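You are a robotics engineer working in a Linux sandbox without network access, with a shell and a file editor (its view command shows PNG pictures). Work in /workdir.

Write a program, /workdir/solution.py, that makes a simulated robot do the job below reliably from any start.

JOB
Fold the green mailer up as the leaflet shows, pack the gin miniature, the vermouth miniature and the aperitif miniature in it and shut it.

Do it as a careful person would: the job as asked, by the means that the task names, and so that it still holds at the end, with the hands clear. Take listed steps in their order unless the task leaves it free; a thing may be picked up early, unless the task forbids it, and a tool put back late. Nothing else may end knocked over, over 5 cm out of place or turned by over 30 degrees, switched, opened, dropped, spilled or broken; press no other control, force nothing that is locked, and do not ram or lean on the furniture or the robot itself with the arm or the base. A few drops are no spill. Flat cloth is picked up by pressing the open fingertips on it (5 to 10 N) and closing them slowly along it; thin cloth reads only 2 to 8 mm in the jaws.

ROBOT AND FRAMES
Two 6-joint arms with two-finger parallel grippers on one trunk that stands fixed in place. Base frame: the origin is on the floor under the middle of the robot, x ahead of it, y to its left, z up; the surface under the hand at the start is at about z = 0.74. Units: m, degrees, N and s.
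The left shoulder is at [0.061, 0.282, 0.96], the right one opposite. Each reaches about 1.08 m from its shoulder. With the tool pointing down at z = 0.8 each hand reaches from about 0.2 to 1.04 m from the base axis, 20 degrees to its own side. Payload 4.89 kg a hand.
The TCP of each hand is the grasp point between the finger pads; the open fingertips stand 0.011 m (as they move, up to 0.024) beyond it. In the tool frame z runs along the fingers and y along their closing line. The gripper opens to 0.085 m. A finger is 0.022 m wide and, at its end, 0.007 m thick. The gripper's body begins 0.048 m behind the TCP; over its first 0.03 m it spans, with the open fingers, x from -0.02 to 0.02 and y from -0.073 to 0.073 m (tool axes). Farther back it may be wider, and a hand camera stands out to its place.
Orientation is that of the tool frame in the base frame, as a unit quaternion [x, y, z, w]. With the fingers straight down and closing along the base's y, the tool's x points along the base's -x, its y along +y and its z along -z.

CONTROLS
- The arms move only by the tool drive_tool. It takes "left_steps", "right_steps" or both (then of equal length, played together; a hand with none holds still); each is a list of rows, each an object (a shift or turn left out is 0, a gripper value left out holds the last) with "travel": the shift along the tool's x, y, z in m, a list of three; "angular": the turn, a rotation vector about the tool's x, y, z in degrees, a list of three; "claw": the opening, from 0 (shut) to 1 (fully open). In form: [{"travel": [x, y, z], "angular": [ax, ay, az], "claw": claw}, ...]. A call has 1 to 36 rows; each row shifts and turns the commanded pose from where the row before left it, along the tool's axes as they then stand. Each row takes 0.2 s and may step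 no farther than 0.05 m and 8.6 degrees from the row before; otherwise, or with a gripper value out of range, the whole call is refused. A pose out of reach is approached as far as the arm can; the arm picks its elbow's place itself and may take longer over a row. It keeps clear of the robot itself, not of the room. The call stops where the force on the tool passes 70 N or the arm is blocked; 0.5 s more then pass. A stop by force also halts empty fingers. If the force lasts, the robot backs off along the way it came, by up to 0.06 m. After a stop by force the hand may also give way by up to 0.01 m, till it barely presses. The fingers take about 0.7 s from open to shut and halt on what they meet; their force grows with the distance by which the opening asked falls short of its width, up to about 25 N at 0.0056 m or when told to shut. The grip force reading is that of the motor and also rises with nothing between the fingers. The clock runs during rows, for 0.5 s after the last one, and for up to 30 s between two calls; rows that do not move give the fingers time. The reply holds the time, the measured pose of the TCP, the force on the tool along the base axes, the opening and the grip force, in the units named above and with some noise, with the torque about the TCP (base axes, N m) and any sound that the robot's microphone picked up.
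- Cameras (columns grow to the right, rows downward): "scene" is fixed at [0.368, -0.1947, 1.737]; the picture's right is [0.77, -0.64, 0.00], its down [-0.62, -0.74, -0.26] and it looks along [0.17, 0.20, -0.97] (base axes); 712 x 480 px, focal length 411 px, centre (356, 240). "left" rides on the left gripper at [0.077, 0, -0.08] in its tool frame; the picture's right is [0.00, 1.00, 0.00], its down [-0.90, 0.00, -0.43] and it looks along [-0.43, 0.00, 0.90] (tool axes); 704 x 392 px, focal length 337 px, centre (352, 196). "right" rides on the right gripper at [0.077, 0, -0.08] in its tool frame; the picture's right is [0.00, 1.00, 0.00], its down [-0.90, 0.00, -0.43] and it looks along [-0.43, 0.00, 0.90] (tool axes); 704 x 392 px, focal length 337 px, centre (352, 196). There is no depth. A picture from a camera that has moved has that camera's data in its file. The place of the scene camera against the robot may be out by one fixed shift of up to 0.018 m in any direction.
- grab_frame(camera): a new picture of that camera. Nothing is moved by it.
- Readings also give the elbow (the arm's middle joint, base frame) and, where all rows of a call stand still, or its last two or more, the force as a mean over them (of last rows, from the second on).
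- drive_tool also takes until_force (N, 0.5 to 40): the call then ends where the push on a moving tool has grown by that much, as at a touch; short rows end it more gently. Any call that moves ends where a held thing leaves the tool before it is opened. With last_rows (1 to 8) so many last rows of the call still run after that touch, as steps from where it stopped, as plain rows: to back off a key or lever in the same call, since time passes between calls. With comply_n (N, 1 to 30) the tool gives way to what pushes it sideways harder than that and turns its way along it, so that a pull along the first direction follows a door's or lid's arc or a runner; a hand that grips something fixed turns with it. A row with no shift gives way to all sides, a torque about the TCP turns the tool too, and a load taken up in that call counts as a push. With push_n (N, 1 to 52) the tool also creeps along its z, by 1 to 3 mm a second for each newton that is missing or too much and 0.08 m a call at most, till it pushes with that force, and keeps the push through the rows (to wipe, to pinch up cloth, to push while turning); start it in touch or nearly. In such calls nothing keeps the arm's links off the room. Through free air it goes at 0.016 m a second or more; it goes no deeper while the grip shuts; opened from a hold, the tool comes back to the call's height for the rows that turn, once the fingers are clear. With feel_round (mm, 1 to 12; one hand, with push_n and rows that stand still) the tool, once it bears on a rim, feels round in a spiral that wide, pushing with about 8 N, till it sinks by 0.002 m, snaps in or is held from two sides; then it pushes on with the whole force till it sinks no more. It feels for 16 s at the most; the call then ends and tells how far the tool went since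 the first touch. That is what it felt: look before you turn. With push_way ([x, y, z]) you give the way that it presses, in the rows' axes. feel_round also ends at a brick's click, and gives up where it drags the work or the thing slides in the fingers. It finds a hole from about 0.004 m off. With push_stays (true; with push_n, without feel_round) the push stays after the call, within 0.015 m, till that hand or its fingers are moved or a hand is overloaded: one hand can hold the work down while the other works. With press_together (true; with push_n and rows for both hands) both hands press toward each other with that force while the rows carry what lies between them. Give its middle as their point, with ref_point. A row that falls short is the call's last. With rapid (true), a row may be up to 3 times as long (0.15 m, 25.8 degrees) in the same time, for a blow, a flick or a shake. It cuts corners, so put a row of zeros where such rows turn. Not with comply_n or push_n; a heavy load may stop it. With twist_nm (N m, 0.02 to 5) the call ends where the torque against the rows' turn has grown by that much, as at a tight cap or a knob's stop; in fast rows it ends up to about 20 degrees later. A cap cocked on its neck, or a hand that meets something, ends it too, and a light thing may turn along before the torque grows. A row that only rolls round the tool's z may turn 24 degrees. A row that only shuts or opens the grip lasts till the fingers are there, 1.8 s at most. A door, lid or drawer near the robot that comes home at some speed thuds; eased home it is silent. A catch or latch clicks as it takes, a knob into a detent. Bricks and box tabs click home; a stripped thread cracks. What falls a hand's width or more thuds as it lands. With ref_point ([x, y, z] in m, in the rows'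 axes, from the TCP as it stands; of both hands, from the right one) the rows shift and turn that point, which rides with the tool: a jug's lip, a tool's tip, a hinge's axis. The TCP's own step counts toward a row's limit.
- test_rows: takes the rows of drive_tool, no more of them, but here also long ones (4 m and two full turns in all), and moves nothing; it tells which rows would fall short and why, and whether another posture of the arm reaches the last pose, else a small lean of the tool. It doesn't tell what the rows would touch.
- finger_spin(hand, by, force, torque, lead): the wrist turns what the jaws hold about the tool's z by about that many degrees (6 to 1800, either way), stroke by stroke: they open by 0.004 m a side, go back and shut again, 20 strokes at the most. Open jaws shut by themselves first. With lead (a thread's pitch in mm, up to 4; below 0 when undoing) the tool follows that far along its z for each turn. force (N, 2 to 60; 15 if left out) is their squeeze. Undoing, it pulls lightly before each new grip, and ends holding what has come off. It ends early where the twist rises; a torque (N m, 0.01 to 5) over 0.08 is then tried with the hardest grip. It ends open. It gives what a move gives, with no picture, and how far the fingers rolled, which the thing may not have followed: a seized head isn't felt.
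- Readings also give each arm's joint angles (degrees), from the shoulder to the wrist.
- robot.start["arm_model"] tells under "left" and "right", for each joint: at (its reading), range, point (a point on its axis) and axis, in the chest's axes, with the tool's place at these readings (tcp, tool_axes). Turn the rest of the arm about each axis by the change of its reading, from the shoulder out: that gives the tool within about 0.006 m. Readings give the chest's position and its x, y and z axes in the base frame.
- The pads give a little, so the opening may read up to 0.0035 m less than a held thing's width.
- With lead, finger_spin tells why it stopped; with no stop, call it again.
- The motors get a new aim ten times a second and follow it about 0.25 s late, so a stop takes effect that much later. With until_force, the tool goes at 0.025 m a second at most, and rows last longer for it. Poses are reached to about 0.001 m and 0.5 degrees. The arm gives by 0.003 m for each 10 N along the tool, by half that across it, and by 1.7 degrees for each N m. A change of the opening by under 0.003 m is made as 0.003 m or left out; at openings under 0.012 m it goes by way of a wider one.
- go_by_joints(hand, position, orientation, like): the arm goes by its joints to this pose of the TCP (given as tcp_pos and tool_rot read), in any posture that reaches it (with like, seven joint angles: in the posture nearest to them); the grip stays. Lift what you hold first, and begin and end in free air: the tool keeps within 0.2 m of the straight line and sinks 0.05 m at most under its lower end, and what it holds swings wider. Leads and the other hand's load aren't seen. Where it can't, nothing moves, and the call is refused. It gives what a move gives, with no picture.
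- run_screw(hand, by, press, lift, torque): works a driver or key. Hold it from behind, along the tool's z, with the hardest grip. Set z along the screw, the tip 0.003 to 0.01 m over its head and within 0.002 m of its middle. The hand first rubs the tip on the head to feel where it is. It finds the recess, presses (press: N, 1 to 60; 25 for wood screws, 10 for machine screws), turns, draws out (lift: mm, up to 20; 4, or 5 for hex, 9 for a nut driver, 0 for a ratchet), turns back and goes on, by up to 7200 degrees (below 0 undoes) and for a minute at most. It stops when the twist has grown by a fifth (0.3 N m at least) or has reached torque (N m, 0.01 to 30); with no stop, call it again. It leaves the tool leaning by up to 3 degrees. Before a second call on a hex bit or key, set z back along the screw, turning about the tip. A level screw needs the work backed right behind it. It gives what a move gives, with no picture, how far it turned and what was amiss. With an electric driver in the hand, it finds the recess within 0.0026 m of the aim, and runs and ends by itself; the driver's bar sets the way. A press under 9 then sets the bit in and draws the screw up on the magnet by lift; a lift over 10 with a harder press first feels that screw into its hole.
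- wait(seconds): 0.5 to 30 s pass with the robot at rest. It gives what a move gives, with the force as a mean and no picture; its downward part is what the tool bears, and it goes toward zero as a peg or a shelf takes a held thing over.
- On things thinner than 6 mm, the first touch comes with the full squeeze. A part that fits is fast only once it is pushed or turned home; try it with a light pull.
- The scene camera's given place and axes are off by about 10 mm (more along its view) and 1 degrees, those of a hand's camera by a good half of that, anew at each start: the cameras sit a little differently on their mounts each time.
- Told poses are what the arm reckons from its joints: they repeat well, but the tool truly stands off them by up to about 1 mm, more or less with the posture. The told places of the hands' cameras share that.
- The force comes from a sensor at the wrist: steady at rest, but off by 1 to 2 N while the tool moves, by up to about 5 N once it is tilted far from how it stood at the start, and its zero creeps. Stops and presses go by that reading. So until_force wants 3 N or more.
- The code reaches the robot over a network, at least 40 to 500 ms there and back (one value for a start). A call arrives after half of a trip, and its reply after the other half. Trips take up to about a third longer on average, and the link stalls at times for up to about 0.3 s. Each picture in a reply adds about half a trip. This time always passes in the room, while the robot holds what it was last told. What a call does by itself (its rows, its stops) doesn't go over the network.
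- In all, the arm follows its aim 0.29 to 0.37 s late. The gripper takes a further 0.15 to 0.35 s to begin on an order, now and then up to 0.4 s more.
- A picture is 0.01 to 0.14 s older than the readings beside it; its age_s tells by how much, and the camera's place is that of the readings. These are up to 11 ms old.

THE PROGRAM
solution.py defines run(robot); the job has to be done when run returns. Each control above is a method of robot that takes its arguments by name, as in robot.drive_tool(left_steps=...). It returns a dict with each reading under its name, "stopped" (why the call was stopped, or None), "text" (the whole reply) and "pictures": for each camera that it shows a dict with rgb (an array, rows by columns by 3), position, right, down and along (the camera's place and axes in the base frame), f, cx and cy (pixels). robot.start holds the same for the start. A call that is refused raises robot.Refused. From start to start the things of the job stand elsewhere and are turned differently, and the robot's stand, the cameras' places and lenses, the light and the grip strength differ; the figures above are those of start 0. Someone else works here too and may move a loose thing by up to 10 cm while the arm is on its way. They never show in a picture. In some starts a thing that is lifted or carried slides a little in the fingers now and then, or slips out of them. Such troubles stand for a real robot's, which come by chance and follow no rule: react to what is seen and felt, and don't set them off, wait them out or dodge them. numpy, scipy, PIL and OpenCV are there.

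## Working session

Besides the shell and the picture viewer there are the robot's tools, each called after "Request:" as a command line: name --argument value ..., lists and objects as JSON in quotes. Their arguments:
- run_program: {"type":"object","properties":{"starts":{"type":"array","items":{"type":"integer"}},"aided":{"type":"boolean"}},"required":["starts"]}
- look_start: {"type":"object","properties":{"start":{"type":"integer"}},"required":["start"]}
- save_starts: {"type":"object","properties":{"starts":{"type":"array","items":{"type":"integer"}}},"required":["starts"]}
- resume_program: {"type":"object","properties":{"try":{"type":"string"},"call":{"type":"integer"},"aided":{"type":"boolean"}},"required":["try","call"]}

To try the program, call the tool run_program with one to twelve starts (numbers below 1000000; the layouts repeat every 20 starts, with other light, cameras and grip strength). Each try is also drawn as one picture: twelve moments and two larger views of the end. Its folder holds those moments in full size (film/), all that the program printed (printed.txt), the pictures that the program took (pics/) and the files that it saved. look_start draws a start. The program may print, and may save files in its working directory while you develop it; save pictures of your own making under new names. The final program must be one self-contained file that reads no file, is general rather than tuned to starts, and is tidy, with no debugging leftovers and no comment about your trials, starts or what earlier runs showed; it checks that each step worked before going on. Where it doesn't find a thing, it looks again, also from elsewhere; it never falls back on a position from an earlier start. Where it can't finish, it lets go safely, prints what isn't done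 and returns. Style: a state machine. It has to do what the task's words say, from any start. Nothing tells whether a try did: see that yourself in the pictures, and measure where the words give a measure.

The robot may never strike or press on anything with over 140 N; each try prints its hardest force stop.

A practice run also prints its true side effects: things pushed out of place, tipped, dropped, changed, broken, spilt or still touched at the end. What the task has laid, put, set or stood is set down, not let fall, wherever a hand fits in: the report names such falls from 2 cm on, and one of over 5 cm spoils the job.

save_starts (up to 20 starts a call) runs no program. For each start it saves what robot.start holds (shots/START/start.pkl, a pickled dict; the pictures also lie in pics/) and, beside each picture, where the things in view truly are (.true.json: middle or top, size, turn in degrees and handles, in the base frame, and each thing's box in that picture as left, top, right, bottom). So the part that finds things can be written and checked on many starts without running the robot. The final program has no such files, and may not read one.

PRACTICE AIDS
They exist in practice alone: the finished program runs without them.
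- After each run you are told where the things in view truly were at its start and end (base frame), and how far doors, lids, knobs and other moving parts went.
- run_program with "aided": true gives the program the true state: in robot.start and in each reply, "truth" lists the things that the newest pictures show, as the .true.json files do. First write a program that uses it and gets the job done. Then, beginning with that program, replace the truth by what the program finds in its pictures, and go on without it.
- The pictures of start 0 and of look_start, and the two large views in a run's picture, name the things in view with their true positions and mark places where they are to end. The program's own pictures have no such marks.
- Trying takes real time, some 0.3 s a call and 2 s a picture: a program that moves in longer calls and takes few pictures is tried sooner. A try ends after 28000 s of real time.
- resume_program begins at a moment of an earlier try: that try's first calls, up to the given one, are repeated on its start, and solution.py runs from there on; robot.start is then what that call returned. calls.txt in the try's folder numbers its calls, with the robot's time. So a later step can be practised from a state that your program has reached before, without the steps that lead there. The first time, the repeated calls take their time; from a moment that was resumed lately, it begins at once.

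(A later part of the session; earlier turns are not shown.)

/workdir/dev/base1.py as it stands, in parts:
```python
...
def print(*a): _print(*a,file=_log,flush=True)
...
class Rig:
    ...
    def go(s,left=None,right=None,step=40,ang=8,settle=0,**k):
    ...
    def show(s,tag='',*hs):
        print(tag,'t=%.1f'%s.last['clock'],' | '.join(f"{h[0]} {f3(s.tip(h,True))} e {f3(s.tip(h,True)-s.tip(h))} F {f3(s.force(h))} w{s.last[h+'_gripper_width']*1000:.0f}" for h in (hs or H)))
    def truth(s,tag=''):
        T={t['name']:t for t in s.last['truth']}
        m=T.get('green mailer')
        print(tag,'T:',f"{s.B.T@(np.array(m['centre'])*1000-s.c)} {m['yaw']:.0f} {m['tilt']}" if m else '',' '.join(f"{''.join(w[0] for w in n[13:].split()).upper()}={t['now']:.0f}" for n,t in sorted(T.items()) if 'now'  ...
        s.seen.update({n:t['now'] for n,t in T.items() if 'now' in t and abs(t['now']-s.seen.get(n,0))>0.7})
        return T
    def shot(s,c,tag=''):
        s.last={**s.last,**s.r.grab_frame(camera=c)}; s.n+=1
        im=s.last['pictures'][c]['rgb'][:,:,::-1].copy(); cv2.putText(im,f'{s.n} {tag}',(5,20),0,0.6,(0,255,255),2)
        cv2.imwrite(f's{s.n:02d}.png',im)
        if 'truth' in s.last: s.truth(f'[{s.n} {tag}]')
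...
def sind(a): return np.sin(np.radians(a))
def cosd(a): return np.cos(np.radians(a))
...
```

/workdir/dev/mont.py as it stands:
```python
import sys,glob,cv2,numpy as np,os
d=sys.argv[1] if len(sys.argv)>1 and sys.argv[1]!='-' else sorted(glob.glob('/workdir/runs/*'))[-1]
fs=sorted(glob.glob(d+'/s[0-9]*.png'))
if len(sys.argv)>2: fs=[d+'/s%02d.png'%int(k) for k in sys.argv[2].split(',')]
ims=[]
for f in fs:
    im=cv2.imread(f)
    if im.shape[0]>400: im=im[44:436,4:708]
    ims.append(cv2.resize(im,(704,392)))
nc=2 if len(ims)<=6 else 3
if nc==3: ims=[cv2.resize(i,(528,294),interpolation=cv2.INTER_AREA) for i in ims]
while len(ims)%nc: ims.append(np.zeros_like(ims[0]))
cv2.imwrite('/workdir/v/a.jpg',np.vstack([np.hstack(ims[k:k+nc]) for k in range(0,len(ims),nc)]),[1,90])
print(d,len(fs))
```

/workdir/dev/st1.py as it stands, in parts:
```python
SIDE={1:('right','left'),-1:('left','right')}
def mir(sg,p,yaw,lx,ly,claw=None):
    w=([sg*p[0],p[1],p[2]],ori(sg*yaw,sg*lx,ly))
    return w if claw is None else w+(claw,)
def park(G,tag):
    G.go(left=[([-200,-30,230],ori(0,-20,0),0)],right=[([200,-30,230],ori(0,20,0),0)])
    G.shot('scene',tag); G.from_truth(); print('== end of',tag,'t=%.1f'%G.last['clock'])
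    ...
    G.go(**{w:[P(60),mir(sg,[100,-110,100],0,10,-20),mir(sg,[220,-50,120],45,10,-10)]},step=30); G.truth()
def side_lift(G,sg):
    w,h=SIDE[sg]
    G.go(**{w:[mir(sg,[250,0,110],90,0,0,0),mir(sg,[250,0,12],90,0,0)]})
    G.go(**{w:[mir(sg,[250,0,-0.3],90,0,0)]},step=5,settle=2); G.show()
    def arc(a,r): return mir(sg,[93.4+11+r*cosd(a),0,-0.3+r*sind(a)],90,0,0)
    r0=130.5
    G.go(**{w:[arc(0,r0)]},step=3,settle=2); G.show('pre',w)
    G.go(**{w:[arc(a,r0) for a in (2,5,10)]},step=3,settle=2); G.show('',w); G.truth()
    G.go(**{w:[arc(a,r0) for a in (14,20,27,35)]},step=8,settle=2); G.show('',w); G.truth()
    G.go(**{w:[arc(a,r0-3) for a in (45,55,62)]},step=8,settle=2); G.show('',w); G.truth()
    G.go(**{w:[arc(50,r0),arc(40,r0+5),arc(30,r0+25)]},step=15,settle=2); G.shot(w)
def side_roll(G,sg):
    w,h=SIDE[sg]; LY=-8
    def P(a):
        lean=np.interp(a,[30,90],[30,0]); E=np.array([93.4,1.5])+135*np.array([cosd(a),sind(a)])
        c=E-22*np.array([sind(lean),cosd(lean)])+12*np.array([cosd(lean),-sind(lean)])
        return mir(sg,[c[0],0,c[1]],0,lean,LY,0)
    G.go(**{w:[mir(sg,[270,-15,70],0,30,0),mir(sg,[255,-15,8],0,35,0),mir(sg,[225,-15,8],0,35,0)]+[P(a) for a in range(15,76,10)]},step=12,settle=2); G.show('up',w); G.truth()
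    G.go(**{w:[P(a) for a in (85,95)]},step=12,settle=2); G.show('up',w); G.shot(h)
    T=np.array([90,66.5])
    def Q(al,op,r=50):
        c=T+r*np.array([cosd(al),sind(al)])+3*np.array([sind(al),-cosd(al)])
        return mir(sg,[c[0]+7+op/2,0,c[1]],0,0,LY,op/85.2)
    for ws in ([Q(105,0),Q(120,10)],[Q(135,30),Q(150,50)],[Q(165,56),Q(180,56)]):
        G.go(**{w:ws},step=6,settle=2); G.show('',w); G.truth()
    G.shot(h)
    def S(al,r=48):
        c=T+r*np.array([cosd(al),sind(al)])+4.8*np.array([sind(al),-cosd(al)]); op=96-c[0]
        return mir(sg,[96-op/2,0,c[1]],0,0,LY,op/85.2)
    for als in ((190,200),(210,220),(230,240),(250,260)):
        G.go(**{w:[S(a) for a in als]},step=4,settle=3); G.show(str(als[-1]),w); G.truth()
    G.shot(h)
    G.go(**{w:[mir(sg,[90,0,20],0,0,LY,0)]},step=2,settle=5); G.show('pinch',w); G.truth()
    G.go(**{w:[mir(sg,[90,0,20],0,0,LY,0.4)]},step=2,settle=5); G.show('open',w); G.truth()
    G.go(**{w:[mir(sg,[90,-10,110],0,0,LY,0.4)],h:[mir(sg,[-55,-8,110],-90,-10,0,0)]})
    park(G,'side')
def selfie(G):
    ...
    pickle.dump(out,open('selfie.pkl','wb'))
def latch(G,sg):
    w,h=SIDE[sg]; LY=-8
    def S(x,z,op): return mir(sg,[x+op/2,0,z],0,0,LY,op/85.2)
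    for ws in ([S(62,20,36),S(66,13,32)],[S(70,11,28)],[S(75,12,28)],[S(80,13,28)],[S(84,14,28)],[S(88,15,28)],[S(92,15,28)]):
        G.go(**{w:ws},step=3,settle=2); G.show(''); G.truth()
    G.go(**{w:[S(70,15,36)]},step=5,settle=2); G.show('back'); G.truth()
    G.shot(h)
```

Request:
resume_program --try "026_start9" --call 90 --aided true

```text
start 9: the program ran to its end; ended at 272 s after 9 calls; force stops 0; side effects: kit box is still touched; kit box right side is still touched; kit box right inner is still touched; picture: runs/027_start9/film.png
truly, at the start (base frame, m): green mailer middle [0.551, 0.015, 0.741], turned -80.0 degrees; gin miniature middle [0.777, 0.257, 0.75], turned 93.0 degrees; green mailer inside top [0.555, 0.016, 0.743], turned -80.0 degrees; vermouth miniature middle [0.693, 0.346, 0.75], turned -60.0 degrees; aperitif miniature middle [0.698, -0.203, 0.75], turned -96.0 degrees; green mailer right inner wall middle [0.584, -0.179, 0.741], turned to 0.0 degrees (shut 90.0, open 0.0); green mailer right wall top middle [0.578, -0.144, 0.741], turned to 0.0 degrees (shut 90.0, open 0.0); green mailer right back ear middle [0.659, -0.084, 0.741], turned to 0.0 degrees (shut 90.0, open 0.0); green mailer right outer wall middle [0.572, -0.109, 0.741], turned to -0.0 degrees (shut 90.0, open 0.0); green mailer right lid wing middle [0.748, -0.059, 0.741], turned to 0.0 degrees (shut 90.0, open 0.0); green mailer left inner wall middle [0.517, 0.21, 0.741], turned to 0.0 degrees (shut 90.0, open 0.0); green mailer right front ear middle [0.482, -0.115, 0.741], turned to -0.0 degrees (shut 90.0, open 0.0); green mailer left wall top middle [0.523, 0.175, 0.741], turned to 0.0 degrees (shut 90.0, open 0.0); green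 mailer left back ear middle [0.62, 0.145, 0.741], turned to 0.0 degrees (shut 90.0, open 0.0); green mailer left outer wall middle [0.529, 0.139, 0.741], turned to -0.0 degrees (shut 90.0, open 0.0); green mailer back wall middle [0.641, 0.031, 0.741], turned to -0.0 degrees (shut 90.0, open 0.0)
truly, at the end (base frame, m): green mailer middle [0.564, 0.007, 0.741], turned -78.0 degrees; gin miniature middle [0.777, 0.257, 0.75], turned 93.0 degrees; green mailer inside top [0.568, 0.008, 0.743], turned -78.0 degrees; vermouth miniature middle [0.693, 0.346, 0.75], turned -60.0 degrees; aperitif miniature middle [0.711, -0.203, 0.75], turned -100.0 degrees; green mailer right inner wall middle [0.58, -0.063, 0.778], turned to 62.0 degrees (shut 90.0, open 0.0); green mailer right outer wall middle [0.584, -0.084, 0.774], turned to 90.4 degrees (shut 90.0, open 0.0); green mailer right wall top middle [0.584, -0.08, 0.806], turned to 90.5 degrees (shut 90.0, open 0.0); green mailer right front ear middle [0.549, -0.089, 0.775], turned to 90.0 degrees (shut 90.0, open 0.0); green mailer left front ear middle [0.508, 0.092, 0.775], turned to 77.5 degrees (shut 90.0, open 0.0); green mailer left back ear middle [0.579, 0.105, 0.775], turned to 84.9 degrees (shut 90.0, open 0.0); green mailer left outer wall middle [0.537, 0.13, 0.742], turned to 0.0 degrees (shut 90.0, open 0.0); green mailer front wall middle [0.504, -0.007, 0.774], turned to 84.7 degrees (shut 90.0, open 0.0); green mailer back wall middle [0.625, 0.02, 0.774], turned to 84.6 degrees (shut 90.0, open 0.0); green mailer right lid wing middle [0.656, -0.082, 0.864], turned to 0.1 degrees (shut 90.0, open 0.0); green mailer left lid wing middle [0.61, 0.126, 0.864], turned to 0.0 degrees (shut 90.0, open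 0.0)
truly, parts that move: green mailer right inner wall turns from 90 (shut) to 0 (open) degrees: 0 at the start, -1.5 to 69.4 on the way, 62 at the end; green mailer right wall top turns from 90 (shut) to 0 (open) degrees: 0 at the start, 0 to 93.5 on the way, 90.5 at the end; green mailer right back ear turns from 90 (shut) to 0 (open) degrees: 0 at the start, 0 to 90.6 on the way, 90 at the end; green mailer right outer wall turns from 90 (shut) to 0 (open) degrees: -0 at the start, -0 to 90.4 on the way, 90.4 at the end; green mailer right lid wing turns from 90 (shut) to 0 (open) degrees: 0 at the start, 0 to 0.1 on the way, 0.1 at the end; green mailer left inner wall turns from 90 (shut) to 0 (open) degrees: 0 at the start, 0 to 0 on the way, 0 at the end; green mailer right front ear turns from 90 (shut) to 0 (open) degrees: -0 at the start, -0 to 90.6 on the way, 90 at the end; green mailer left wall top turns from 90 (shut) to 0 (open) degrees: 0 at the start, 0 to 0 on the way, 0 at the end
```

```bash
cd /workdir && dev/L; python3 dev/mont.py
```

```text
  stopped: stopped in row 6 (right hand): the held thing left the tool; the commanded pose is now the measured one
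 t=259.7 l -45.1,-7.1,3.9 e 0.0,0.0,0.0 F 0.5,0.4,2.6 w0 | r 77.5,0.0,25.2 e 0.0,0.0,0.0 F -0.1,0.2,1.0 w36
 T: [0.2 0.8 1. ] -77 0 BW=85 FW=85 LBE=85 LFE=84 RBE=90 RFE=90 RIW=54 ROW=90 RWT=92
 t=262.0 l -45.4,-7.2,3.8 e -0.2,-0.1,-0.1 F 0.1,-0.2,2.0 w0 | r 83.3,0.9,12.3 e -0.7,0.9,1.3 F -2.2,-0.5,4.4 w27
 T: [1.4 1.5 1. ] -77 0 RIW=69 RWT=94
 t=263.5 l -45.4,-7.2,3.8 e -0.2,-0.1,-0.1 F 0.2,0.1,2.0 w0 | r 88.5,0.6,12.0 e -0.5,0.6,0.0 F -1.7,-0.5,2.8 w27
 T: [6.5 1.4 1. ] -77 0 ROW=89
 t=265.1 l -45.2,-7.2,3.8 e -0.0,-0.1,-0.1 F 0.9,0.3,2.0 w0 | r 93.8,1.2,12.0 e -0.2,1.2,-1.0 F -1.5,-0.2,0.6 w27
 T: [11.8  2.2  1. ] -77 0 
 t=266.6 l -45.2,-7.2,3.8 e -0.0,-0.1,-0.1 F 0.8,-0.2,2.2 w0 | r 98.2,0.7,13.2 e 0.2,0.7,-0.8 F -0.2,-0.1,-0.1 w27
 T: [15.9  2.3  2. ] -77 0 
 t=268.1 l -45.4,-7.1,3.8 e -0.2,-0.1,-0.1 F -0.1,0.1,2.2 w0 | r 101.8,1.5,14.7 e -0.2,1.5,-0.3 F -0.7,-0.0,1.0 w26
 T: [19.1  2.6  1. ] -77 0 
 t=269.6 l -45.3,-7.2,3.8 e -0.1,-0.1,-0.1 F 1.1,0.3,1.6 w0 | r 105.5,0.8,14.9 e -0.5,0.8,-0.1 F -1.2,-0.7,0.5 w26
 T: [23.   1.7  1. ] -77 0 LFE=78
back t=271.5 l -45.5,-7.2,3.8 e -0.3,-0.1,-0.1 F -0.6,0.5,1.7 w0 | r 88.8,0.9,14.5 e 0.8,0.9,-0.5 F 2.7,-1.0,2.4 w37
 T: [11.8  2.2  1. ] -78 0 RIW=62 ROW=90 RWT=90
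[1 ] T: [11.8  2.2  1. ] -78 0 
/workdir/runs/027_start9 1
```

```bash
cd /workdir && python3 - <<'E'
s=open('dev/st1.py').read()
a=s.index('def latch')
s=s[:a]+'''def roll2(G,sg):
    w,h=SIDE[sg]; LY=-8; T=np.array([90,66.5])
    def S(x,z,op=70): return mir(sg,[x+op/2,0,z],0,0,LY,op/85.2)
    def Q(al,op=70,r=50):
        c=T+r*np.array([cosd(al),sind(al)])+3*np.array([sind(al),-cosd(al)])
        return S(c[0]+7,c[1],op)
    G.go(**{w:[Q(135,40),Q(150,70),Q(165),Q(180)]},step=8,settle=2); G.show('',w); G.truth()
    def A(al,r):
        c=T+r*np.array([cosd(al),sind(al)])+4.8*np.array([sind(al),-cosd(al)]); return S(*c)
    G.go(**{w:[A(195,48),A(210,50),A(225,52),A(240,55)]},step=6,settle=2); G.show('',w); G.truth()
    for ws in ([S(66,13),S(70,11)],[S(75,12)],[S(80,13)],[S(84,14)],[S(88,15)],[S(92,15)]):
        G.go(**{w:ws},step=3,settle=2); G.show(''); G.truth()
    G.go(**{w:[S(70,15)]},step=5,settle=2); G.show('back'); G.truth()
    G.shot(h)
'''
open('dev/st1.py','w').write(s)
E
dev/mk 'G.setbox(559.2,18,-77); G.p["left"]=G.p["left"]+[0,0,-8.5]; roll2(G,1)'
```

```text
(no output)
```

Request:
resume_program --try "026_start9" --call 84 --aided true

```text
start 9: the program ran to its end; ended at 265 s after 10 calls; force stops 0; side effects: kit box is still touched; kit box right inner is still touched; picture: runs/028_start9/film.png
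truly, at the start (base frame, m): green mailer middle [0.551, 0.015, 0.741], turned -80.0 degrees; gin miniature middle [0.777, 0.257, 0.75], turned 93.0 degrees; green mailer inside top [0.555, 0.016, 0.743], turned -80.0 degrees; vermouth miniature middle [0.693, 0.346, 0.75], turned -60.0 degrees; aperitif miniature middle [0.698, -0.203, 0.75], turned -96.0 degrees; green mailer right inner wall middle [0.584, -0.179, 0.741], turned to 0.0 degrees (shut 90.0, open 0.0); green mailer right wall top middle [0.578, -0.144, 0.741], turned to 0.0 degrees (shut 90.0, open 0.0); green mailer right back ear middle [0.659, -0.084, 0.741], turned to 0.0 degrees (shut 90.0, open 0.0); green mailer right outer wall middle [0.572, -0.109, 0.741], turned to -0.0 degrees (shut 90.0, open 0.0); green mailer right lid wing middle [0.748, -0.059, 0.741], turned to 0.0 degrees (shut 90.0, open 0.0); green mailer left inner wall middle [0.517, 0.21, 0.741], turned to 0.0 degrees (shut 90.0, open 0.0); green mailer right front ear middle [0.482, -0.115, 0.741], turned to -0.0 degrees (shut 90.0, open 0.0); green mailer left wall top middle [0.523, 0.175, 0.741], turned to 0.0 degrees (shut 90.0, open 0.0); green mailer left back ear middle [0.62, 0.145, 0.741], turned to 0.0 degrees (shut 90.0, open 0.0); green mailer left outer wall middle [0.529, 0.139, 0.741], turned to -0.0 degrees (shut 90.0, open 0.0); green mailer back wall middle [0.641, 0.031, 0.741], turned to -0.0 degrees (shut 90.0, open 0.0)
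truly, at the end (base frame, m): green mailer middle [0.562, 0.013, 0.741], turned -77.0 degrees; gin miniature middle [0.777, 0.257, 0.75], turned 93.0 degrees; green mailer inside top [0.566, 0.014, 0.743], turned -77.0 degrees; vermouth miniature middle [0.693, 0.346, 0.75], turned -60.0 degrees; aperitif miniature middle [0.711, -0.203, 0.75], turned -100.0 degrees; green mailer right outer wall middle [0.583, -0.078, 0.774], turned to 89.5 degrees (shut 90.0, open 0.0); green mailer right inner wall middle [0.581, -0.069, 0.777], turned to 104.3 degrees (shut 90.0, open 0.0); green mailer right front ear middle [0.547, -0.083, 0.775], turned to 89.5 degrees (shut 90.0, open 0.0); green mailer right wall top middle [0.582, -0.075, 0.808], turned to 70.6 degrees (shut 90.0, open 0.0); green mailer left front ear middle [0.506, 0.095, 0.775], turned to 84.3 degrees (shut 90.0, open 0.0); green mailer left back ear middle [0.576, 0.111, 0.775], turned to 85.3 degrees (shut 90.0, open 0.0); green mailer front wall middle [0.501, -0.001, 0.774], turned to 84.4 degrees (shut 90.0, open 0.0); green mailer left outer wall middle [0.533, 0.136, 0.741], turned to 0.0 degrees (shut 90.0, open 0.0); green mailer back wall middle [0.622, 0.027, 0.774], turned to 84.4 degrees (shut 90.0, open 0.0); green mailer right lid wing middle [0.654, -0.075, 0.864], turned to 0.1 degrees (shut 90.0, open 0.0); green mailer lid middle [0.63, 0.029, 0.863], turned to 0.9 degrees (shut 90.0, open 0.0)
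truly, parts that move: green mailer right inner wall turns from 90 (shut) to 0 (open) degrees: 0 at the start, -1.5 to 104.3 on the way, 104.3 at the end; green mailer right wall top turns from 90 (shut) to 0 (open) degrees: 0 at the start, 0 to 90.2 on the way, 70.6 at the end; green mailer right back ear turns from 90 (shut) to 0 (open) degrees: 0 at the start, 0 to 90 on the way, 89.5 at the end; green mailer right outer wall turns from 90 (shut) to 0 (open) degrees: -0 at the start, -0 to 90.4 on the way, 89.5 at the end; green mailer right lid wing turns from 90 (shut) to 0 (open) degrees: 0 at the start, 0 to 0.1 on the way, 0.1 at the end; green mailer left inner wall turns from 90 (shut) to 0 (open) degrees: 0 at the start, 0 to 0 on the way, 0 at the end; green mailer right front ear turns from 90 (shut) to 0 (open) degrees: -0 at the start, -0 to 90 on the way, 89.5 at the end; green mailer left wall top turns from 90 (shut) to 0 (open) degrees: 0 at the start, 0 to 0 on the way, 0 at the end
```

```bash
cd /workdir && dev/L; python3 dev/mont.py
```

```text
 t=249.5 r 82.6,0.1,70.1 e 0.6,0.1,0.6 F 1.5,0.7,2.1 w70
 T: [0.2 0.8 1. ] -77 0 BW=83 FW=84 LBE=85 LFE=84 RBE=90 RFE=90 RIW=14 ROW=90 RWT=76
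 t=252.8 r 93.1,-0.7,21.9 e -0.2,-0.7,0.6 F -0.3,-0.0,1.6 w70
 T: [0.2 0.8 1. ] -77 0 BW=84 FW=84 RIW=59 RWT=89
 t=255.1 l -45.2,-7.2,3.4 e 0.1,0.1,8.5 F -3.0,-1.7,21.6 w0 | r 104.4,-0.4,12.1 e -0.6,-0.4,1.1 F -2.8,0.3,1.9 w71
 T: [0.2 0.8 1. ] -77 0 RIW=73 RWT=90
 t=256.6 l -44.8,-7.1,3.5 e 0.4,0.1,8.5 F -0.8,-1.8,21.6 w0 | r 108.1,-0.3,12.1 e -1.9,-0.3,0.1 F -6.2,1.5,-0.4 w71
 T: [0.4 1.8 1. ] -77 0 RIW=79 ROW=89 RWT=87
 t=258.1 l -44.4,-7.1,3.5 e 0.9,0.2,8.5 F 0.8,-1.7,21.4 w0 | r 112.4,-0.5,12.7 e -2.6,-0.5,-0.3 F -6.9,0.2,-0.6 w71
 T: [1.4 1.5 1. ] -77 0 RIW=88 RWT=80
 t=259.6 l -43.9,-6.9,3.5 e 1.4,0.3,8.5 F 2.0,-1.4,21.1 w0 | r 117.1,-0.4,13.3 e -1.9,-0.4,-0.7 F -7.5,0.3,-1.5 w71
 T: [2.4 1.3 1. ] -77 0 RIW=101 RWT=73
 t=261.2 l -42.9,-6.9,3.6 e 2.3,0.4,8.6 F 4.9,-0.6,20.5 w0 | r 119.8,-0.5,14.7 e -3.2,-0.5,-0.3 F -12.3,0.1,-1.8 w72
 T: [3.3 1.1 1. ] -77 0 RIW=103 RWT=71
 t=262.7 l -42.1,-7.1,3.5 e 3.2,0.2,8.6 F 6.6,-0.6,19.8 w0 | r 123.1,-0.3,15.5 e -3.9,-0.3,0.5 F -14.5,-0.1,0.2 w72
 T: [5.5 1.6 1. ] -77 0 RIW=104 RWT=71
back t=264.8 l -42.1,-7.1,3.5 e 3.1,0.2,8.5 F 6.2,-0.7,20.1 w0 | r 105.0,-0.5,15.0 e 0.0,-0.5,-0.0 F 0.6,-0.2,0.2 w70
 T: [5.5 1.6 1. ] -77 0 
[1 ] T: [5.5 1.6 1. ] -77 0 
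/workdir/runs/028_start9 1
```

```bash
cd /workdir && cat >> dev/st1.py <<'E'
def pinch(G,sg):
    w,h=SIDE[sg]; LY=-8
    def S(x,z,op): return mir(sg,[x,0,z],0,0,LY,op/85.2)
    G.go(**{w:[S(88,9,40)]},step=5,settle=3); G.show(''); G.truth()
    G.go(**{w:[S(88,9,22)]},step=5,settle=4); G.show(''); G.truth()
    G.go(**{w:[S(88,9,0)]},step=5,settle=6); G.show('pinch'); G.truth()
    G.go(**{w:[S(88,9,0)]},step=5,settle=8); G.show('pinch'); G.truth()
    G.go(**{w:[S(88,12,0)]},step=1,settle=3); G.show('up'); G.truth()
    G.go(**{w:[S(88,9,50)]},step=5,settle=5); G.show('open'); G.truth()
    G.shot(h)
E
dev/mk 'G.setbox(559.2,18,-77); G.c=G.c+G.B@[5.5,0.8,0]; G.p["left"]=G.p["left"]+[0,0,-8.5]; pinch(G,1)'
```

```text
(no output)
```

Request:
resume_program --try "028_start9" --call 93 --aided true

```text
start 9: the program ran to its end; ended at 278 s after 7 calls; force stops 0; side effects: kit box is still touched; picture: runs/029_start9/film.png
truly, at the start (base frame, m): green mailer middle [0.551, 0.015, 0.741], turned -80.0 degrees; gin miniature middle [0.777, 0.257, 0.75], turned 93.0 degrees; green mailer inside top [0.555, 0.016, 0.743], turned -80.0 degrees; vermouth miniature middle [0.693, 0.346, 0.75], turned -60.0 degrees; aperitif miniature middle [0.698, -0.203, 0.75], turned -96.0 degrees; green mailer right inner wall middle [0.584, -0.179, 0.741], turned to 0.0 degrees (shut 90.0, open 0.0); green mailer right wall top middle [0.578, -0.144, 0.741], turned to 0.0 degrees (shut 90.0, open 0.0); green mailer right back ear middle [0.659, -0.084, 0.741], turned to 0.0 degrees (shut 90.0, open 0.0); green mailer right outer wall middle [0.572, -0.109, 0.741], turned to -0.0 degrees (shut 90.0, open 0.0); green mailer right lid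 wing middle [0.748, -0.059, 0.741], turned to 0.0 degrees (shut 90.0, open 0.0); green mailer left inner wall middle [0.517, 0.21, 0.741], turned to 0.0 degrees (shut 90.0, open 0.0); green mailer right front ear middle [0.482, -0.115, 0.741], turned to -0.0 degrees (shut 90.0, open 0.0); green mailer left wall top middle [0.523, 0.175, 0.741], turned to 0.0 degrees (shut 90.0, open 0.0); green mailer left back ear middle [0.62, 0.145, 0.741], turned to 0.0 degrees (shut 90.0, open 0.0); green mailer left outer wall middle [0.529, 0.139, 0.741], turned to -0.0 degrees (shut 90.0, open 0.0); green mailer back wall middle [0.641, 0.031, 0.741], turned to -0.0 degrees (shut 90.0, open 0.0)
truly, at the end (base frame, m): green mailer middle [0.562, 0.014, 0.741], turned -77.0 degrees; gin miniature middle [0.777, 0.257, 0.75], turned 93.0 degrees; green mailer inside top [0.566, 0.015, 0.743], turned -77.0 degrees; vermouth miniature middle [0.693, 0.346, 0.75], turned -60.0 degrees; aperitif miniature middle [0.711, -0.203, 0.75], turned -100.0 degrees; green mailer right outer wall middle [0.583, -0.077, 0.774], turned to 89.8 degrees (shut 90.0, open 0.0); green mailer right inner wall middle [0.581, -0.07, 0.777], turned to 107.5 degrees (shut 90.0, open 0.0); green mailer right front ear middle [0.547, -0.082, 0.775], turned to 89.5 degrees (shut 90.0, open 0.0); green mailer right wall top middle [0.582, -0.073, 0.808], turned to 71.6 degrees (shut 90.0, open 0.0); green mailer left front ear middle [0.506, 0.096, 0.775], turned to 84.2 degrees (shut 90.0, open 0.0); green mailer left back ear middle [0.576, 0.112, 0.775], turned to 85.3 degrees (shut 90.0, open 0.0); green mailer front wall middle [0.501, 0.0, 0.774], turned to 84.3 degrees (shut 90.0, open 0.0);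 green mailer left outer wall middle [0.533, 0.137, 0.742], turned to 0.4 degrees (shut 90.0, open 0.0); green mailer back wall middle [0.622, 0.029, 0.774], turned to 84.2 degrees (shut 90.0, open 0.0); green mailer right lid wing middle [0.655, -0.073, 0.864], turned to 0.1 degrees (shut 90.0, open 0.0); green mailer lid middle [0.63, 0.03, 0.863], turned to 0.8 degrees (shut 90.0, open 0.0)
truly, parts that move: green mailer right inner wall turns from 90 (shut) to 0 (open) degrees: 0 at the start, -1.5 to 109.9 on the way, 107.5 at the end; green mailer right wall top turns from 90 (shut) to 0 (open) degrees: 0 at the start, 0 to 90.2 on the way, 71.6 at the end; green mailer right back ear turns from 90 (shut) to 0 (open) degrees: 0 at the start, 0 to 90 on the way, 89.5 at the end; green mailer right outer wall turns from 90 (shut) to 0 (open) degrees: -0 at the start, -0 to 90.4 on the way, 89.8 at the end; green mailer right lid wing turns from 90 (shut) to 0 (open) degrees: 0 at the start, 0 to 0.1 on the way, 0.1 at the end; green mailer left inner wall turns from 90 (shut) to 0 (open) degrees: 0 at the start, 0 to 0 on the way, 0 at the end; green mailer right front ear turns from 90 (shut) to 0 (open) degrees: -0 at the start, -0 to 90 on the way, 89.5 at the end; green mailer left wall top turns from 90 (shut) to 0 (open) degrees: 0 at the start, 0 to 0 on the way, 0 at the end
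```

```bash
cd /workdir && dev/L; python3 dev/mont.py
```

```text
 t=266.7 l -47.6,-7.8,3.6 e -0.1,0.0,8.5 F 6.3,-0.5,19.8 w0 | r 88.7,0.1,9.6 e 0.7,0.1,0.6 F -0.3,-0.4,-0.3 w40
 T: [0.  0.8 1. ] -77 0 BW=84 FW=84 LBE=85 LFE=84 RBE=89 RFE=89 RIW=96 ROW=89 RWT=67
 t=268.4 l -47.6,-7.7,3.6 e -0.1,0.1,8.5 F 6.0,-0.7,20.2 w0 | r 88.5,0.1,9.0 e 0.5,0.1,-0.0 F -0.4,-0.9,-0.3 w22
 T: [0.  0.8 1. ] -77 0 RIW=97 RWT=74
pinch t=270.9 l -48.8,-7.7,3.5 e -1.3,0.2,8.4 F 3.0,-0.8,20.3 w0 | r 89.6,-0.1,9.8 e 1.6,-0.1,0.8 F 3.0,0.4,1.0 w9
 T: [-1.  1.  1.] -77 0 RIW=110 ROW=90 RWT=70
pinch t=273.5 l -48.9,-7.7,3.5 e -1.4,0.1,8.4 F 2.8,-0.9,20.2 w0 | r 89.5,-0.1,9.8 e 1.5,-0.1,0.8 F 2.7,0.3,1.4 w9
 T: [-1.  1.  1.] -77 0 
up t=275.4 l -49.2,-7.5,3.7 e -1.7,0.3,8.6 F 1.7,-1.0,21.4 w0 | r 88.7,0.1,10.8 e 0.7,0.1,-1.2 F 2.6,-1.4,-4.4 w9
 T: [-1.  1.  2.] -77 0 
open t=277.5 l -49.3,-7.5,3.5 e -1.8,0.3,8.4 F 2.1,-0.6,20.5 w0 | r 87.6,-0.5,9.7 e -0.4,-0.5,0.7 F -0.1,-0.1,0.1 w50
 T: [-1.  1.  1.] -77 0 RIW=108 RWT=72
[1 ] T: [-1.  1.  1.] -77 0 
/workdir/runs/029_start9 1
```

```bash
cd /workdir && cat >> dev/st1.py <<'E'
def press(G,sg):
    w,h=SIDE[sg]; LY=-8
    def S(x,z,op): return mir(sg,[x,0,z],0,0,LY,op/85.2)
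    G.go(**{w:[S(88,85,50)]},step=10,settle=2); G.show(''); G.truth()
    G.go(**{w:[S(90,85,0)]},step=5,settle=6); G.show(''); G.truth()
    for z in (72,70,68,66,64,62,60):
        G.go(**{w:[S(90,z,0)]},step=5,settle=2); G.show('',w); G.truth()
    print(G.last['text']); print([k for k in G.last])
    G.go(**{w:[S(90,85,0)]},step=5,settle=6); G.show(''); G.truth()
    G.shot(h)
E
dev/mk 'G.setbox(559.2,18,-77); G.c=G.c+G.B@[4.5,0.8,0]; G.p["left"]=G.p["left"]+[0,0,-8.5]; press(G,1)'
```

```text
(no output)
```

Request:
resume_program --try "029_start9" --call 100 --aided true

```text
start 9: the program ran to its end; ended at 295 s after 11 calls; force stops 0; side effects: kit box is still touched; picture: runs/030_start9/film.png
truly, at the start (base frame, m): green mailer middle [0.551, 0.015, 0.741], turned -80.0 degrees; gin miniature middle [0.777, 0.257, 0.75], turned 93.0 degrees; green mailer inside top [0.555, 0.016, 0.743], turned -80.0 degrees; vermouth miniature middle [0.693, 0.346, 0.75], turned -60.0 degrees; aperitif miniature middle [0.698, -0.203, 0.75], turned -96.0 degrees; green mailer right inner wall middle [0.584, -0.179, 0.741], turned to 0.0 degrees (shut 90.0, open 0.0); green mailer right wall top middle [0.578, -0.144, 0.741], turned to 0.0 degrees (shut 90.0, open 0.0); green mailer right back ear middle [0.659, -0.084, 0.741], turned to 0.0 degrees (shut 90.0, open 0.0); green mailer right outer wall middle [0.572, -0.109, 0.741], turned to -0.0 degrees (shut 90.0, open 0.0); green mailer right lid wing middle [0.748, -0.059, 0.741], turned to 0.0 degrees (shut 90.0, open 0.0); green mailer left inner wall middle [0.517, 0.21, 0.741], turned to 0.0 degrees (shut 90.0, open 0.0); green mailer right front ear middle [0.482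, -0.115, 0.741], turned to -0.0 degrees (shut 90.0, open 0.0); green mailer left wall top middle [0.523, 0.175, 0.741], turned to 0.0 degrees (shut 90.0, open 0.0); green mailer left back ear middle [0.62, 0.145, 0.741], turned to 0.0 degrees (shut 90.0, open 0.0); green mailer left outer wall middle [0.529, 0.139, 0.741], turned to -0.0 degrees (shut 90.0, open 0.0); green mailer back wall middle [0.641, 0.031, 0.741], turned to -0.0 degrees (shut 90.0, open 0.0)
truly, at the end (base frame, m): green mailer middle [0.562, 0.014, 0.741], turned -77.0 degrees; gin miniature middle [0.777, 0.257, 0.75], turned 93.0 degrees; green mailer inside top [0.566, 0.015, 0.743], turned -77.0 degrees; vermouth miniature middle [0.693, 0.346, 0.75], turned -60.0 degrees; aperitif miniature middle [0.711, -0.203, 0.75], turned -100.0 degrees; green mailer right wall top middle [0.582, -0.073, 0.807], turned to 83.2 degrees (shut 90.0, open 0.0); green mailer left front ear middle [0.508, 0.097, 0.774], turned to 84.2 degrees (shut 90.0, open 0.0); green mailer left back ear middle [0.574, 0.112, 0.774], turned to 85.3 degrees (shut 90.0, open 0.0); green mailer right lid wing middle [0.647, -0.075, 0.864], turned to 0.1 degrees (shut 90.0, open 0.0); green mailer right inner wall middle [0.582, -0.07, 0.775], turned to 96.1 degrees (shut 90.0, open 0.0); green mailer front wall middle [0.503, 0.001, 0.774], turned to 87.9 degrees (shut 90.0, open 0.0); green mailer right outer wall middle [0.583, -0.077, 0.774], turned to 89.6 degrees (shut 90.0, open 0.0); green mailer left outer wall middle [0.533, 0.137, 0.742], turned to 0.4 degrees (shut 90.0, open 0.0); green mailer right front ear middle [0.55, -0.081, 0.774], turned to 89.5 degrees (shut 90.0, open 0.0); green mailer back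 wall middle [0.62, 0.028, 0.774], turned to 87.9 degrees (shut 90.0, open 0.0); green mailer lid middle [0.623, 0.029, 0.864], turned to 0.8 degrees (shut 90.0, open 0.0)
truly, parts that move: green mailer right inner wall turns from 90 (shut) to 0 (open) degrees: 0 at the start, 0 to 109.9 on the way, 96.1 at the end; green mailer right wall top turns from 90 (shut) to 0 (open) degrees: 0 at the start, 0 to 83.2 on the way, 83.2 at the end; green mailer right back ear turns from 90 (shut) to 0 (open) degrees: 0 at the start, 0 to 0 on the way, 0 at the end; green mailer right outer wall turns from 90 (shut) to 0 (open) degrees: -0 at the start, -0 to 90 on the way, 89.6 at the end; green mailer right lid wing turns from 90 (shut) to 0 (open) degrees: 0 at the start, 0 to 0.1 on the way, 0.1 at the end; green mailer left inner wall turns from 90 (shut) to 0 (open) degrees: 0 at the start, 0 to 0 on the way, 0 at the end; green mailer right front ear turns from 90 (shut) to 0 (open) degrees: -0 at the start, -0 to 89.6 on the way, 89.5 at the end; green mailer left wall top turns from 90 (shut) to 0 (open) degrees: 0 at the start, 0 to 0 on the way, 0 at the end
```

```bash
cd /workdir && dev/L; python3 dev/mont.py
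```

```text
 t=280.4 l -48.3,-7.7,3.4 e 0.0,0.0,8.5 F 1.9,-0.5,20.4 w0 | r 88.8,0.3,85.1 e 0.8,0.3,0.1 F 0.2,-0.1,-0.1 w50
 T: [0. 1. 1.] -77 0 BW=84 FW=84 LBE=85 LFE=84 L=1 RFE=90 RIW=107 ROW=90 RWT=72
 t=282.5 l -48.3,-7.7,3.4 e 0.0,0.0,8.5 F 1.9,-0.4,20.4 w0 | r 91.0,1.0,85.7 e 1.0,1.0,0.7 F 0.5,-0.3,-0.4 w0
 T: [0. 1. 1.] -77 0 
 t=284.2 r 90.8,0.4,72.5 e 0.8,0.4,0.5 F -0.2,0.0,0.8 w0
 T: [0. 1. 1.] -77 0 
 t=285.5 r 90.3,0.6,70.8 e 0.3,0.6,0.8 F -0.9,-1.2,1.7 w0
 T: [0. 1. 1.] -77 0 RIW=106 RWT=73
   > heard: click, click
 t=286.9 r 89.8,0.6,70.0 e -0.2,0.6,2.0 F -0.9,-0.4,5.0 w0
 T: [0. 1. 1.] -77 0 BW=86 FW=86 RIW=99 RWT=80
 t=288.2 r 89.8,0.6,69.9 e -0.2,0.6,3.9 F 0.2,-1.3,9.1 w0
 T: [0. 1. 1.] -77 0 BW=88 FW=88
 t=289.5 r 89.7,0.6,69.8 e -0.3,0.6,5.8 F 0.3,-2.5,13.6 w0
 T: [0. 1. 1.] -77 0 
 t=290.8 r 89.7,0.6,69.7 e -0.3,0.6,7.7 F -1.5,-2.9,17.9 w0
 T: [0. 1. 1.] -77 0 
 t=292.1 r 89.7,0.8,69.3 e -0.3,0.8,9.3 F -1.0,-3.7,19.9 w0
 T: [0. 1. 1.] -77 0 RIW=96 RWT=83
clock: 292.1
left_tcp_pos: [0.5416, 0.0633, 0.7672]
left_tool_rot: [0.621, 0.779, -0.054, 0.071]
left_wrist_force: [1.2, -2.2, 19.5]
left_mean force: [0.97, -2.12, 19.65]
left_moment: [0.13, 0.09, -0.01]
left_gripper_width: 0.0
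left_grasp_force: 20.7
left_joint angles: [20.1, 32.7, 0.0, 112.7, 151.1, 81.6, -56.6]
left_elbow: [0.2729, 0.3349, 1.318]
right_tcp_pos: [0.5787, -0.0742, 0.8333]
right_tool_rot: [-0.111, 0.991, 0.009, 0.069]
right_wrist_force: [-3.8, 0.2, 19.9]
right_mean force: [-3.75, -0.35, 19.91]
right_moment: [0.01, 0.21, 0.0]
right_gripper_width: 0.0
right_grasp_force: 21.0
right_joint angles: [21.7, 28.1, 0.0, 106.7, 142.6, 91.1, 8.8]
right_elbow: [0.2427, -0.3399, 1.3349]
right joints allow a turn about the tool's z of: [160.0, -180.0]
chest position: [-0.0007, 0.0003, 0.9601]
chest axes: [[1.0, 0.0, 0.0008], [0.0, 1.0, 0.0], [-0.0008, 0.0, 1.0]]
['stopped', 'text', 'clock', 'left_tcp_pos', 'left_tool_rot', 'left_wrist_force', 'left_mean force', 'left_moment', 'left_gripper_width', 'left_grasp_force', 'left_joint angles', 'left_elbow', 'right_
 t=295.0 l -48.3,-7.6,3.4 e -0.0,0.1,8.5 F 1.9,-0.5,20.3 w0 | r 90.8,0.5,85.4 e 0.8,0.5,0.4 F 0.3,-0.2,-0.1 w0
 T: [0. 1. 1.] -77 0 
[1 ] T: [0. 1. 1.] -77 0 
/workdir/runs/030_start9 1
```

```bash
cd /workdir
python3 - <<'E'
s=open('dev/st1.py').read()
a=s.index('def side_lift')
s=s[:a]+'''def side_lift(G,sg):
    w,h=SIDE[sg]
    G.go(**{w:[mir(sg,[250,0,110],90,0,0,0),mir(sg,[250,0,12],90,0,0)]})
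    G.go(**{w:[mir(sg,[250,0,-0.3],90,0,0)]},step=5,settle=2); G.show()
    def arc(a): 
        r=np.interp(a,[0,8,15,25,45],[130.5,130.5,129,125.5,119]); return mir(sg,[93.4+11+r*cosd(a),0,-0.3+r*sind(a)],90,0,0)
    G.go(**{w:[arc(0)]},step=3,settle=2); G.show('pre',w)
    G.go(**{w:[arc(a) for a in (2,5,10)]},step=3,settle=2); G.show('',w); G.truth()
    G.go(**{w:[arc(a) for a in (15,20,25)]},step=8,settle=2); G.show('',w); G.truth()
    G.go(**{w:[arc(a) for a in (35,45)]},step=8,settle=2); G.show('',w); G.truth()
    G.go(**{w:[mir(sg,[225,0,55],90,0,0),mir(sg,[255,0,40],90,0,0)]},step=15,settle=2); G.shot(w)
def side_roll(G,sg):
    w,h=SIDE[sg]; LY=-8; T=np.array([90,66.5])
    def P(a):
        lean=np.interp(a,[30,90],[30,0]); E=np.array([93.4,1.5])+135*np.array([cosd(a),sind(a)])
        c=E-22*np.array([sind(lean),cosd(lean)])+12*np.array([cosd(lean),-sind(lean)])
        return mir(sg,[c[0],0,c[1]],0,lean,LY,0)
    G.go(**{w:[mir(sg,[260,0,30],0,35,0),mir(sg,[250,0,8],0,35,0)]})
    G.go(**{w:[mir(sg,[225,0,8],0,35,0)]+[P(a) for a in range(15,96,10)]},step=12,settle=2); G.show('up',w); G.truth()
    def S(x,z,op=70): return mir(sg,[x+op/2,0,z],0,0,LY,op/85.2)
    def Q(al,op=70,r=50):
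        c=T+r*np.array([cosd(al),sind(al)])+3*np.array([sind(al),-cosd(al)])
        return S(c[0]+7,c[1],op)
    G.go(**{w:[Q(105,0),Q(120,20),Q(135,50),Q(150,70),Q(165),Q(180)]},step=8,settle=2); G.show('',w); G.truth()
    def A(al,r):
        c=T+r*np.array([cosd(al),sind(al)])+4.8*np.array([sind(al),-cosd(al)]); return S(*c)
    G.go(**{w:[A(195,48),A(210,50),A(225,52),A(240,55),S(66,13),S(70,10)]},step=6,settle=2); G.show('',w); G.truth()
    G.go(**{w:[S(75,10.5),S(80,11.5),S(85,12.5)]},step=3,settle=2); G.show(''); G.truth()
    G.go(**{w:[S(78,11,24)]},step=8,settle=2); G.show('',w); G.truth()
    G.go(**{w:[S(90,11,0)]},step=5,settle=5); G.show('pinch',w); G.truth()
    G.go(**{w:[S(70,12,40)]},step=5,settle=2); G.show('open',w); G.truth()
    G.go(**{w:[S(70,85,40),S(90,85,0),S(90,85,0),S(90,85,0),S(90,74,0)]},step=20); G.truth()
    G.go(**{w:[S(90,58,0)]},step=3,settle=2); G.show('press',w); G.truth()
    G.go(**{w:[S(90,110,0)],h:[mir(sg,[-55,-8,110],-90,-10,0,0)]})
    park(G,'side')
'''
open('dev/st1.py','w').write(s)
E
dev/mk 'G.setbox(562,14,-77); G.go(right=[mir(1,[110,-8,130],0,0,-8,0)],left=[mir(1,[-55,-8,110],-90,-10,0,0)]); park(G,"a"); hold(G,-1); side_lift(G,-1); side_roll(G,-1)'
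```

```text
(no output)
```

Request:
resume_program --try "030_start9" --call 111 --aided true

```text
start 9: the program ran to its end; ended at 358 s after 26 calls; force stops 0; side effects: none; picture: runs/031_start9/film.png
truly, at the start (base frame, m): green mailer middle [0.551, 0.015, 0.741], turned -80.0 degrees; gin miniature middle [0.777, 0.257, 0.75], turned 93.0 degrees; green mailer inside top [0.555, 0.016, 0.743], turned -80.0 degrees; vermouth miniature middle [0.693, 0.346, 0.75], turned -60.0 degrees; aperitif miniature middle [0.698, -0.203, 0.75], turned -96.0 degrees; green mailer right inner wall middle [0.584, -0.179, 0.741], turned to 0.0 degrees (shut 90.0, open 0.0); green mailer right wall top middle [0.578, -0.144, 0.741], turned to 0.0 degrees (shut 90.0, open 0.0); green mailer right back ear middle [0.659, -0.084, 0.741], turned to 0.0 degrees (shut 90.0, open 0.0); green mailer right outer wall middle [0.572, -0.109, 0.741], turned to -0.0 degrees (shut 90.0, open 0.0); green mailer right lid wing middle [0.748, -0.059, 0.741], turned to 0.0 degrees (shut 90.0, open 0.0); green mailer left inner wall middle [0.517, 0.21, 0.741], turned to 0.0 degrees (shut 90.0, open 0.0); green mailer right front ear middle [0.482, -0.115, 0.741], turned to -0.0 degrees (shut 90.0, open 0.0); green mailer left wall top middle [0.523, 0.175, 0.741], turned to 0.0 degrees (shut 90.0, open 0.0); green mailer left back ear middle [0.62, 0.145, 0.741], turned to 0.0 degrees (shut 90.0, open 0.0); green mailer left outer wall middle [0.529, 0.139, 0.741], turned to -0.0 degrees (shut 90.0, open 0.0); green mailer back wall middle [0.641, 0.031, 0.741], turned to -0.0 degrees (shut 90.0, open 0.0)
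truly, at the end (base frame, m): green mailer middle [0.561, 0.019, 0.741], turned -77.0 degrees; gin miniature middle [0.777, 0.257, 0.75], turned 93.0 degrees; green mailer inside top [0.565, 0.02, 0.743], turned -77.0 degrees; vermouth miniature middle [0.693, 0.346, 0.75], turned -60.0 degrees; aperitif miniature middle [0.711, -0.203, 0.75], turned -100.0 degrees; green mailer left lid wing middle [0.595, 0.136, 0.865], turned to 0.0 degrees (shut 90.0, open 0.0); green mailer right lid wing middle [0.644, -0.07, 0.864], turned to 0.1 degrees (shut 90.0, open 0.0); green mailer left wall top middle [0.54, 0.107, 0.806], turned to 93.2 degrees (shut 90.0, open 0.0); green mailer right wall top middle [0.582, -0.068, 0.807], turned to 83.1 degrees (shut 90.0, open 0.0); green mailer tuck flap middle [0.62, 0.033, 0.95], turned to 0.8 degrees (shut 90.0, open 0.0); green mailer left outer wall middle [0.54, 0.11, 0.774], turned to 89.6 degrees (shut 90.0, open 0.0); green mailer left inner wall middle [0.541, 0.103, 0.774], turned to 86.1 degrees (shut 90.0, open 0.0); green mailer left back ear middle [0.573, 0.115, 0.773], turned to 89.5 degrees (shut 90.0, open 0.0); green mailer right outer wall middle [0.583, -0.072, 0.774], turned to 89.6 degrees (shut 90.0, open 0.0); green mailer right inner wall middle [0.581, -0.065, 0.775], turned to 96.2 degrees (shut 90.0, open 0.0); green mailer lid middle [0.62, 0.033, 0.864], turned to 0.6 degrees (shut 90.0, open 0.0)
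truly, parts that move: green mailer right inner wall turns from 90 (shut) to 0 (open) degrees: 0 at the start, 0 to 107.5 on the way, 96.2 at the end; green mailer right wall top turns from 90 (shut) to 0 (open) degrees: 0 at the start, 0 to 83.2 on the way, 83.1 at the end; green mailer right back ear turns from 90 (shut) to 0 (open) degrees: 0 at the start, 0 to 0 on the way, 0 at the end; green mailer right outer wall turns from 90 (shut) to 0 (open) degrees: -0 at the start, -0 to 89.8 on the way, 89.6 at the end; green mailer right lid wing turns from 90 (shut) to 0 (open) degrees: 0 at the start, 0 to 0.1 on the way, 0.1 at the end; green mailer left inner wall turns from 90 (shut) to 0 (open) degrees: 0 at the start, 0 to 110.2 on the way, 86.1 at the end; green mailer right front ear turns from 90 (shut) to 0 (open) degrees: -0 at the start, -0 to 89.5 on the way, 89.5 at the end; green mailer left wall top turns from 90 (shut) to 0 (open) degrees: 0 at the start, 0 to 94.4 on the way, 93.2 at the end
```

```bash
cd /workdir && dev/L; python3 dev/mont.py
```

```text
[1 a] T: [-1.2 -0.7  1. ] -77 0 LBE=85 LFE=84 LWT=1 RFE=90 RIW=96 ROW=90 RWT=83 TF=1
== end of a t=299.9
 t=310.8 l -252.0,-2.5,-0.8 e -2.0,-2.5,-0.5 F -1.6,-2.8,19.3 w0 | r 44.6,-7.0,4.4 e -0.4,1.0,9.4 F 1.5,-4.7,20.2 w0
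pre t=313.1 l -240.4,-1.2,-0.7 e -5.5,-1.2,-0.4 F -11.6,0.1,21.8 w0
 t=316.0 l -237.4,-2.4,14.2 e -4.9,-2.4,-8.1 F -7.5,1.6,0.4 w0
 T: [0.2 1.  1. ] -77 0 BW=88 FW=88 LIW=5 LOW=2 LWT=5
 t=318.3 l -221.9,-2.3,45.4 e -3.8,-2.3,-7.4 F -3.9,1.4,2.0 w0
 T: [0.2 1.  1. ] -77 0 LIW=16 LOW=1 LWT=26
 t=320.7 l -191.2,-2.2,75.9 e -2.6,-2.2,-8.0 F -1.2,-0.2,0.4 w0
 T: [0.2 1.  1. ] -77 0 LIW=17 LOW=10 LWT=46
[2 ] T: [0.2 1.  1. ] -77 0 LIW=4 LOW=-0 LWT=20
up t=332.6 l -95.8,-3.0,105.8 e -2.1,-3.0,-8.2 F -0.6,0.0,0.6 w0
 T: [0.2 1.  1. ] -77 0 LFE=86 LIW=15 LOW=55 LWT=60
 t=335.7 l -83.5,-2.4,62.6 e -1.5,-2.4,-6.9 F 0.4,0.6,5.2 w71
 T: [0.2 1.  1. ] -76 0 LBE=88 LFE=88 LIW=25 LOW=77 LWT=84
 t=339.6 l -104.3,-2.6,6.9 e 0.7,-2.6,-3.1 F 8.3,-1.7,11.5 w70
 T: [-0.7  1.2  1. ] -77 0 LBE=89 LFE=89 LIW=98 LOW=89 LWT=66
 t=341.9 l -117.4,-2.9,7.3 e 2.6,-2.9,-5.2 F 16.0,-0.2,6.1 w72 | r 42.8,-6.4,4.6 e -2.2,1.6,9.6 F -4.9,-2.4,20.0 w0
 T: [-4.9  1.1  1. ] -77 0 LIW=99 LWT=73
 t=343.8 l -92.1,-3.4,2.8 e -2.1,-3.4,-8.2 F -1.4,0.4,2.5 w25
 T: [-4.9  1.1  1. ] -77 0 LIW=105 LWT=70
pinch t=346.5 l -93.9,-3.5,4.1 e -3.9,-3.5,-6.9 F -6.2,-2.1,5.3 w9
 T: [-3.9  0.9  1. ] -77 0 LIW=110 LOW=90
open t=349.1 l -92.2,-3.3,3.5 e -2.2,-3.3,-8.5 F -1.2,0.2,2.6 w40
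 T: [-3.9  0.9  1. ] -77 0 LIW=109
   > heard: click, click
 T: [-3.9  0.9  1. ] -77 0 FW=89 LIW=98 LWT=81
press t=353.7 l -89.8,-3.4,67.0 e 0.2,-3.4,9.0 F -0.8,-5.9,41.3 w0
 T: [-3.9  0.9  1. ] -77 0 LIW=86 LWT=94
[3 side] T: [-3.9  0.9  1. ] -77 0 LWT=93
== end of side t=358.2
/workdir/runs/031_start9 3
```

```bash
cd /workdir && python3 - <<'E'
import pickle
s=pickle.load(open('shots/9/start.pkl','rb'))
for h in ('left','right'):
    m=s['arm_model'][h]
    print(h,{k:(v if k!='joints' else [(j['at'],j['range']) for j in v]) for k,v in m.items()} if isinstance(m,dict) else m)
E
python3 - <<'E'
import cv2
im=cv2.imread('/workdir/runs/025_start9/s01.png')[80:260,20:300]
cv2.imwrite('/workdir/v/a.png',cv2.resize(im,None,fx=3,fy=3,interpolation=cv2.INTER_CUBIC))
E
```

```text
left {'at': [-0.9, 4.56, 0.0, 94.6, 99.1, 89.97, -0.89], 'range': [[-170.0, 170.0], [-95.0, 112.0], [0.0, 0.0], [2.0, 164.0], [-66.0, 273.0], [-170.0, 170.0], [-175.0, 175.0]], 'point': [[0.06, 0.42, 0.0], [0.0622, 0.282, 0.0], [0.0622, 0.282, 0.0], [0.0939, 0.4135, 0.4237], [0.4809, 0.4196, 0.3613], [0.4829, 0.2926, 0.3613], [0.5828, 0.2941, 0.2612]], 'axis': [[0.0, 0.0, -1.0], [-0.0157, 0.9999, 0.0], [0.0, 0.0, 0.0], [-0.0157, 0.9999, 0.0], [0.0157, -0.9999, 0.0], [0.9999, 0.0157, -0.001], [0.001, 0.0006, 1.0]], 'slides': [False, False, False, False, False, False, False], 'tcp': [0.5826, 0.294, 0.1191], 'tool_axes': [[-1.0, -0.0001, 0.001], [-0.0001, 1.0, -0.0006], [-0.001, -0.0006, -1.0]]}
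right {'at': [3.28, 22.07, 0.0, 84.55, 106.65, 89.93, 3.26], 'range': [[-170.0, 170.0], [-95.0, 112.0], [0.0, 0.0], [2.0, 164.0], [-66.0, 273.0], [-170.0, 170.0], [-175.0, 175.0]], 'point': [[0.06, -0.42, 0.0], [0.0521, -0.2822, 0.0], [0.0521, -0.2822, 0.0], [0.219, -0.4039, 0.3939], [0.594, -0.3824, 0.2817], [0.5868, -0.2556, 0.2817], [0.6867, -0.2497, 0.1818]], 'axis': [[0.0, 0.0, 1.0], [-0.0572, 0.9984, 0.0], [0.0, 0.0, 0.0], [-0.0572, 0.9984, 0.0], [0.0572, -0.9984, 0.0], [-0.9984, -0.0572, -0.0005], [0.0004, 0.0012, -1.0]], 'slides': [False, False, False, False, False, False, False], 'tcp': [0.6867, -0.2496, 0.0397], 'tool_axes': [[-1.0, -0.0004, -0.0004], [-0.0004, 1.0, 0.0012], [0.0004, 0.0012, -1.0]]}
```

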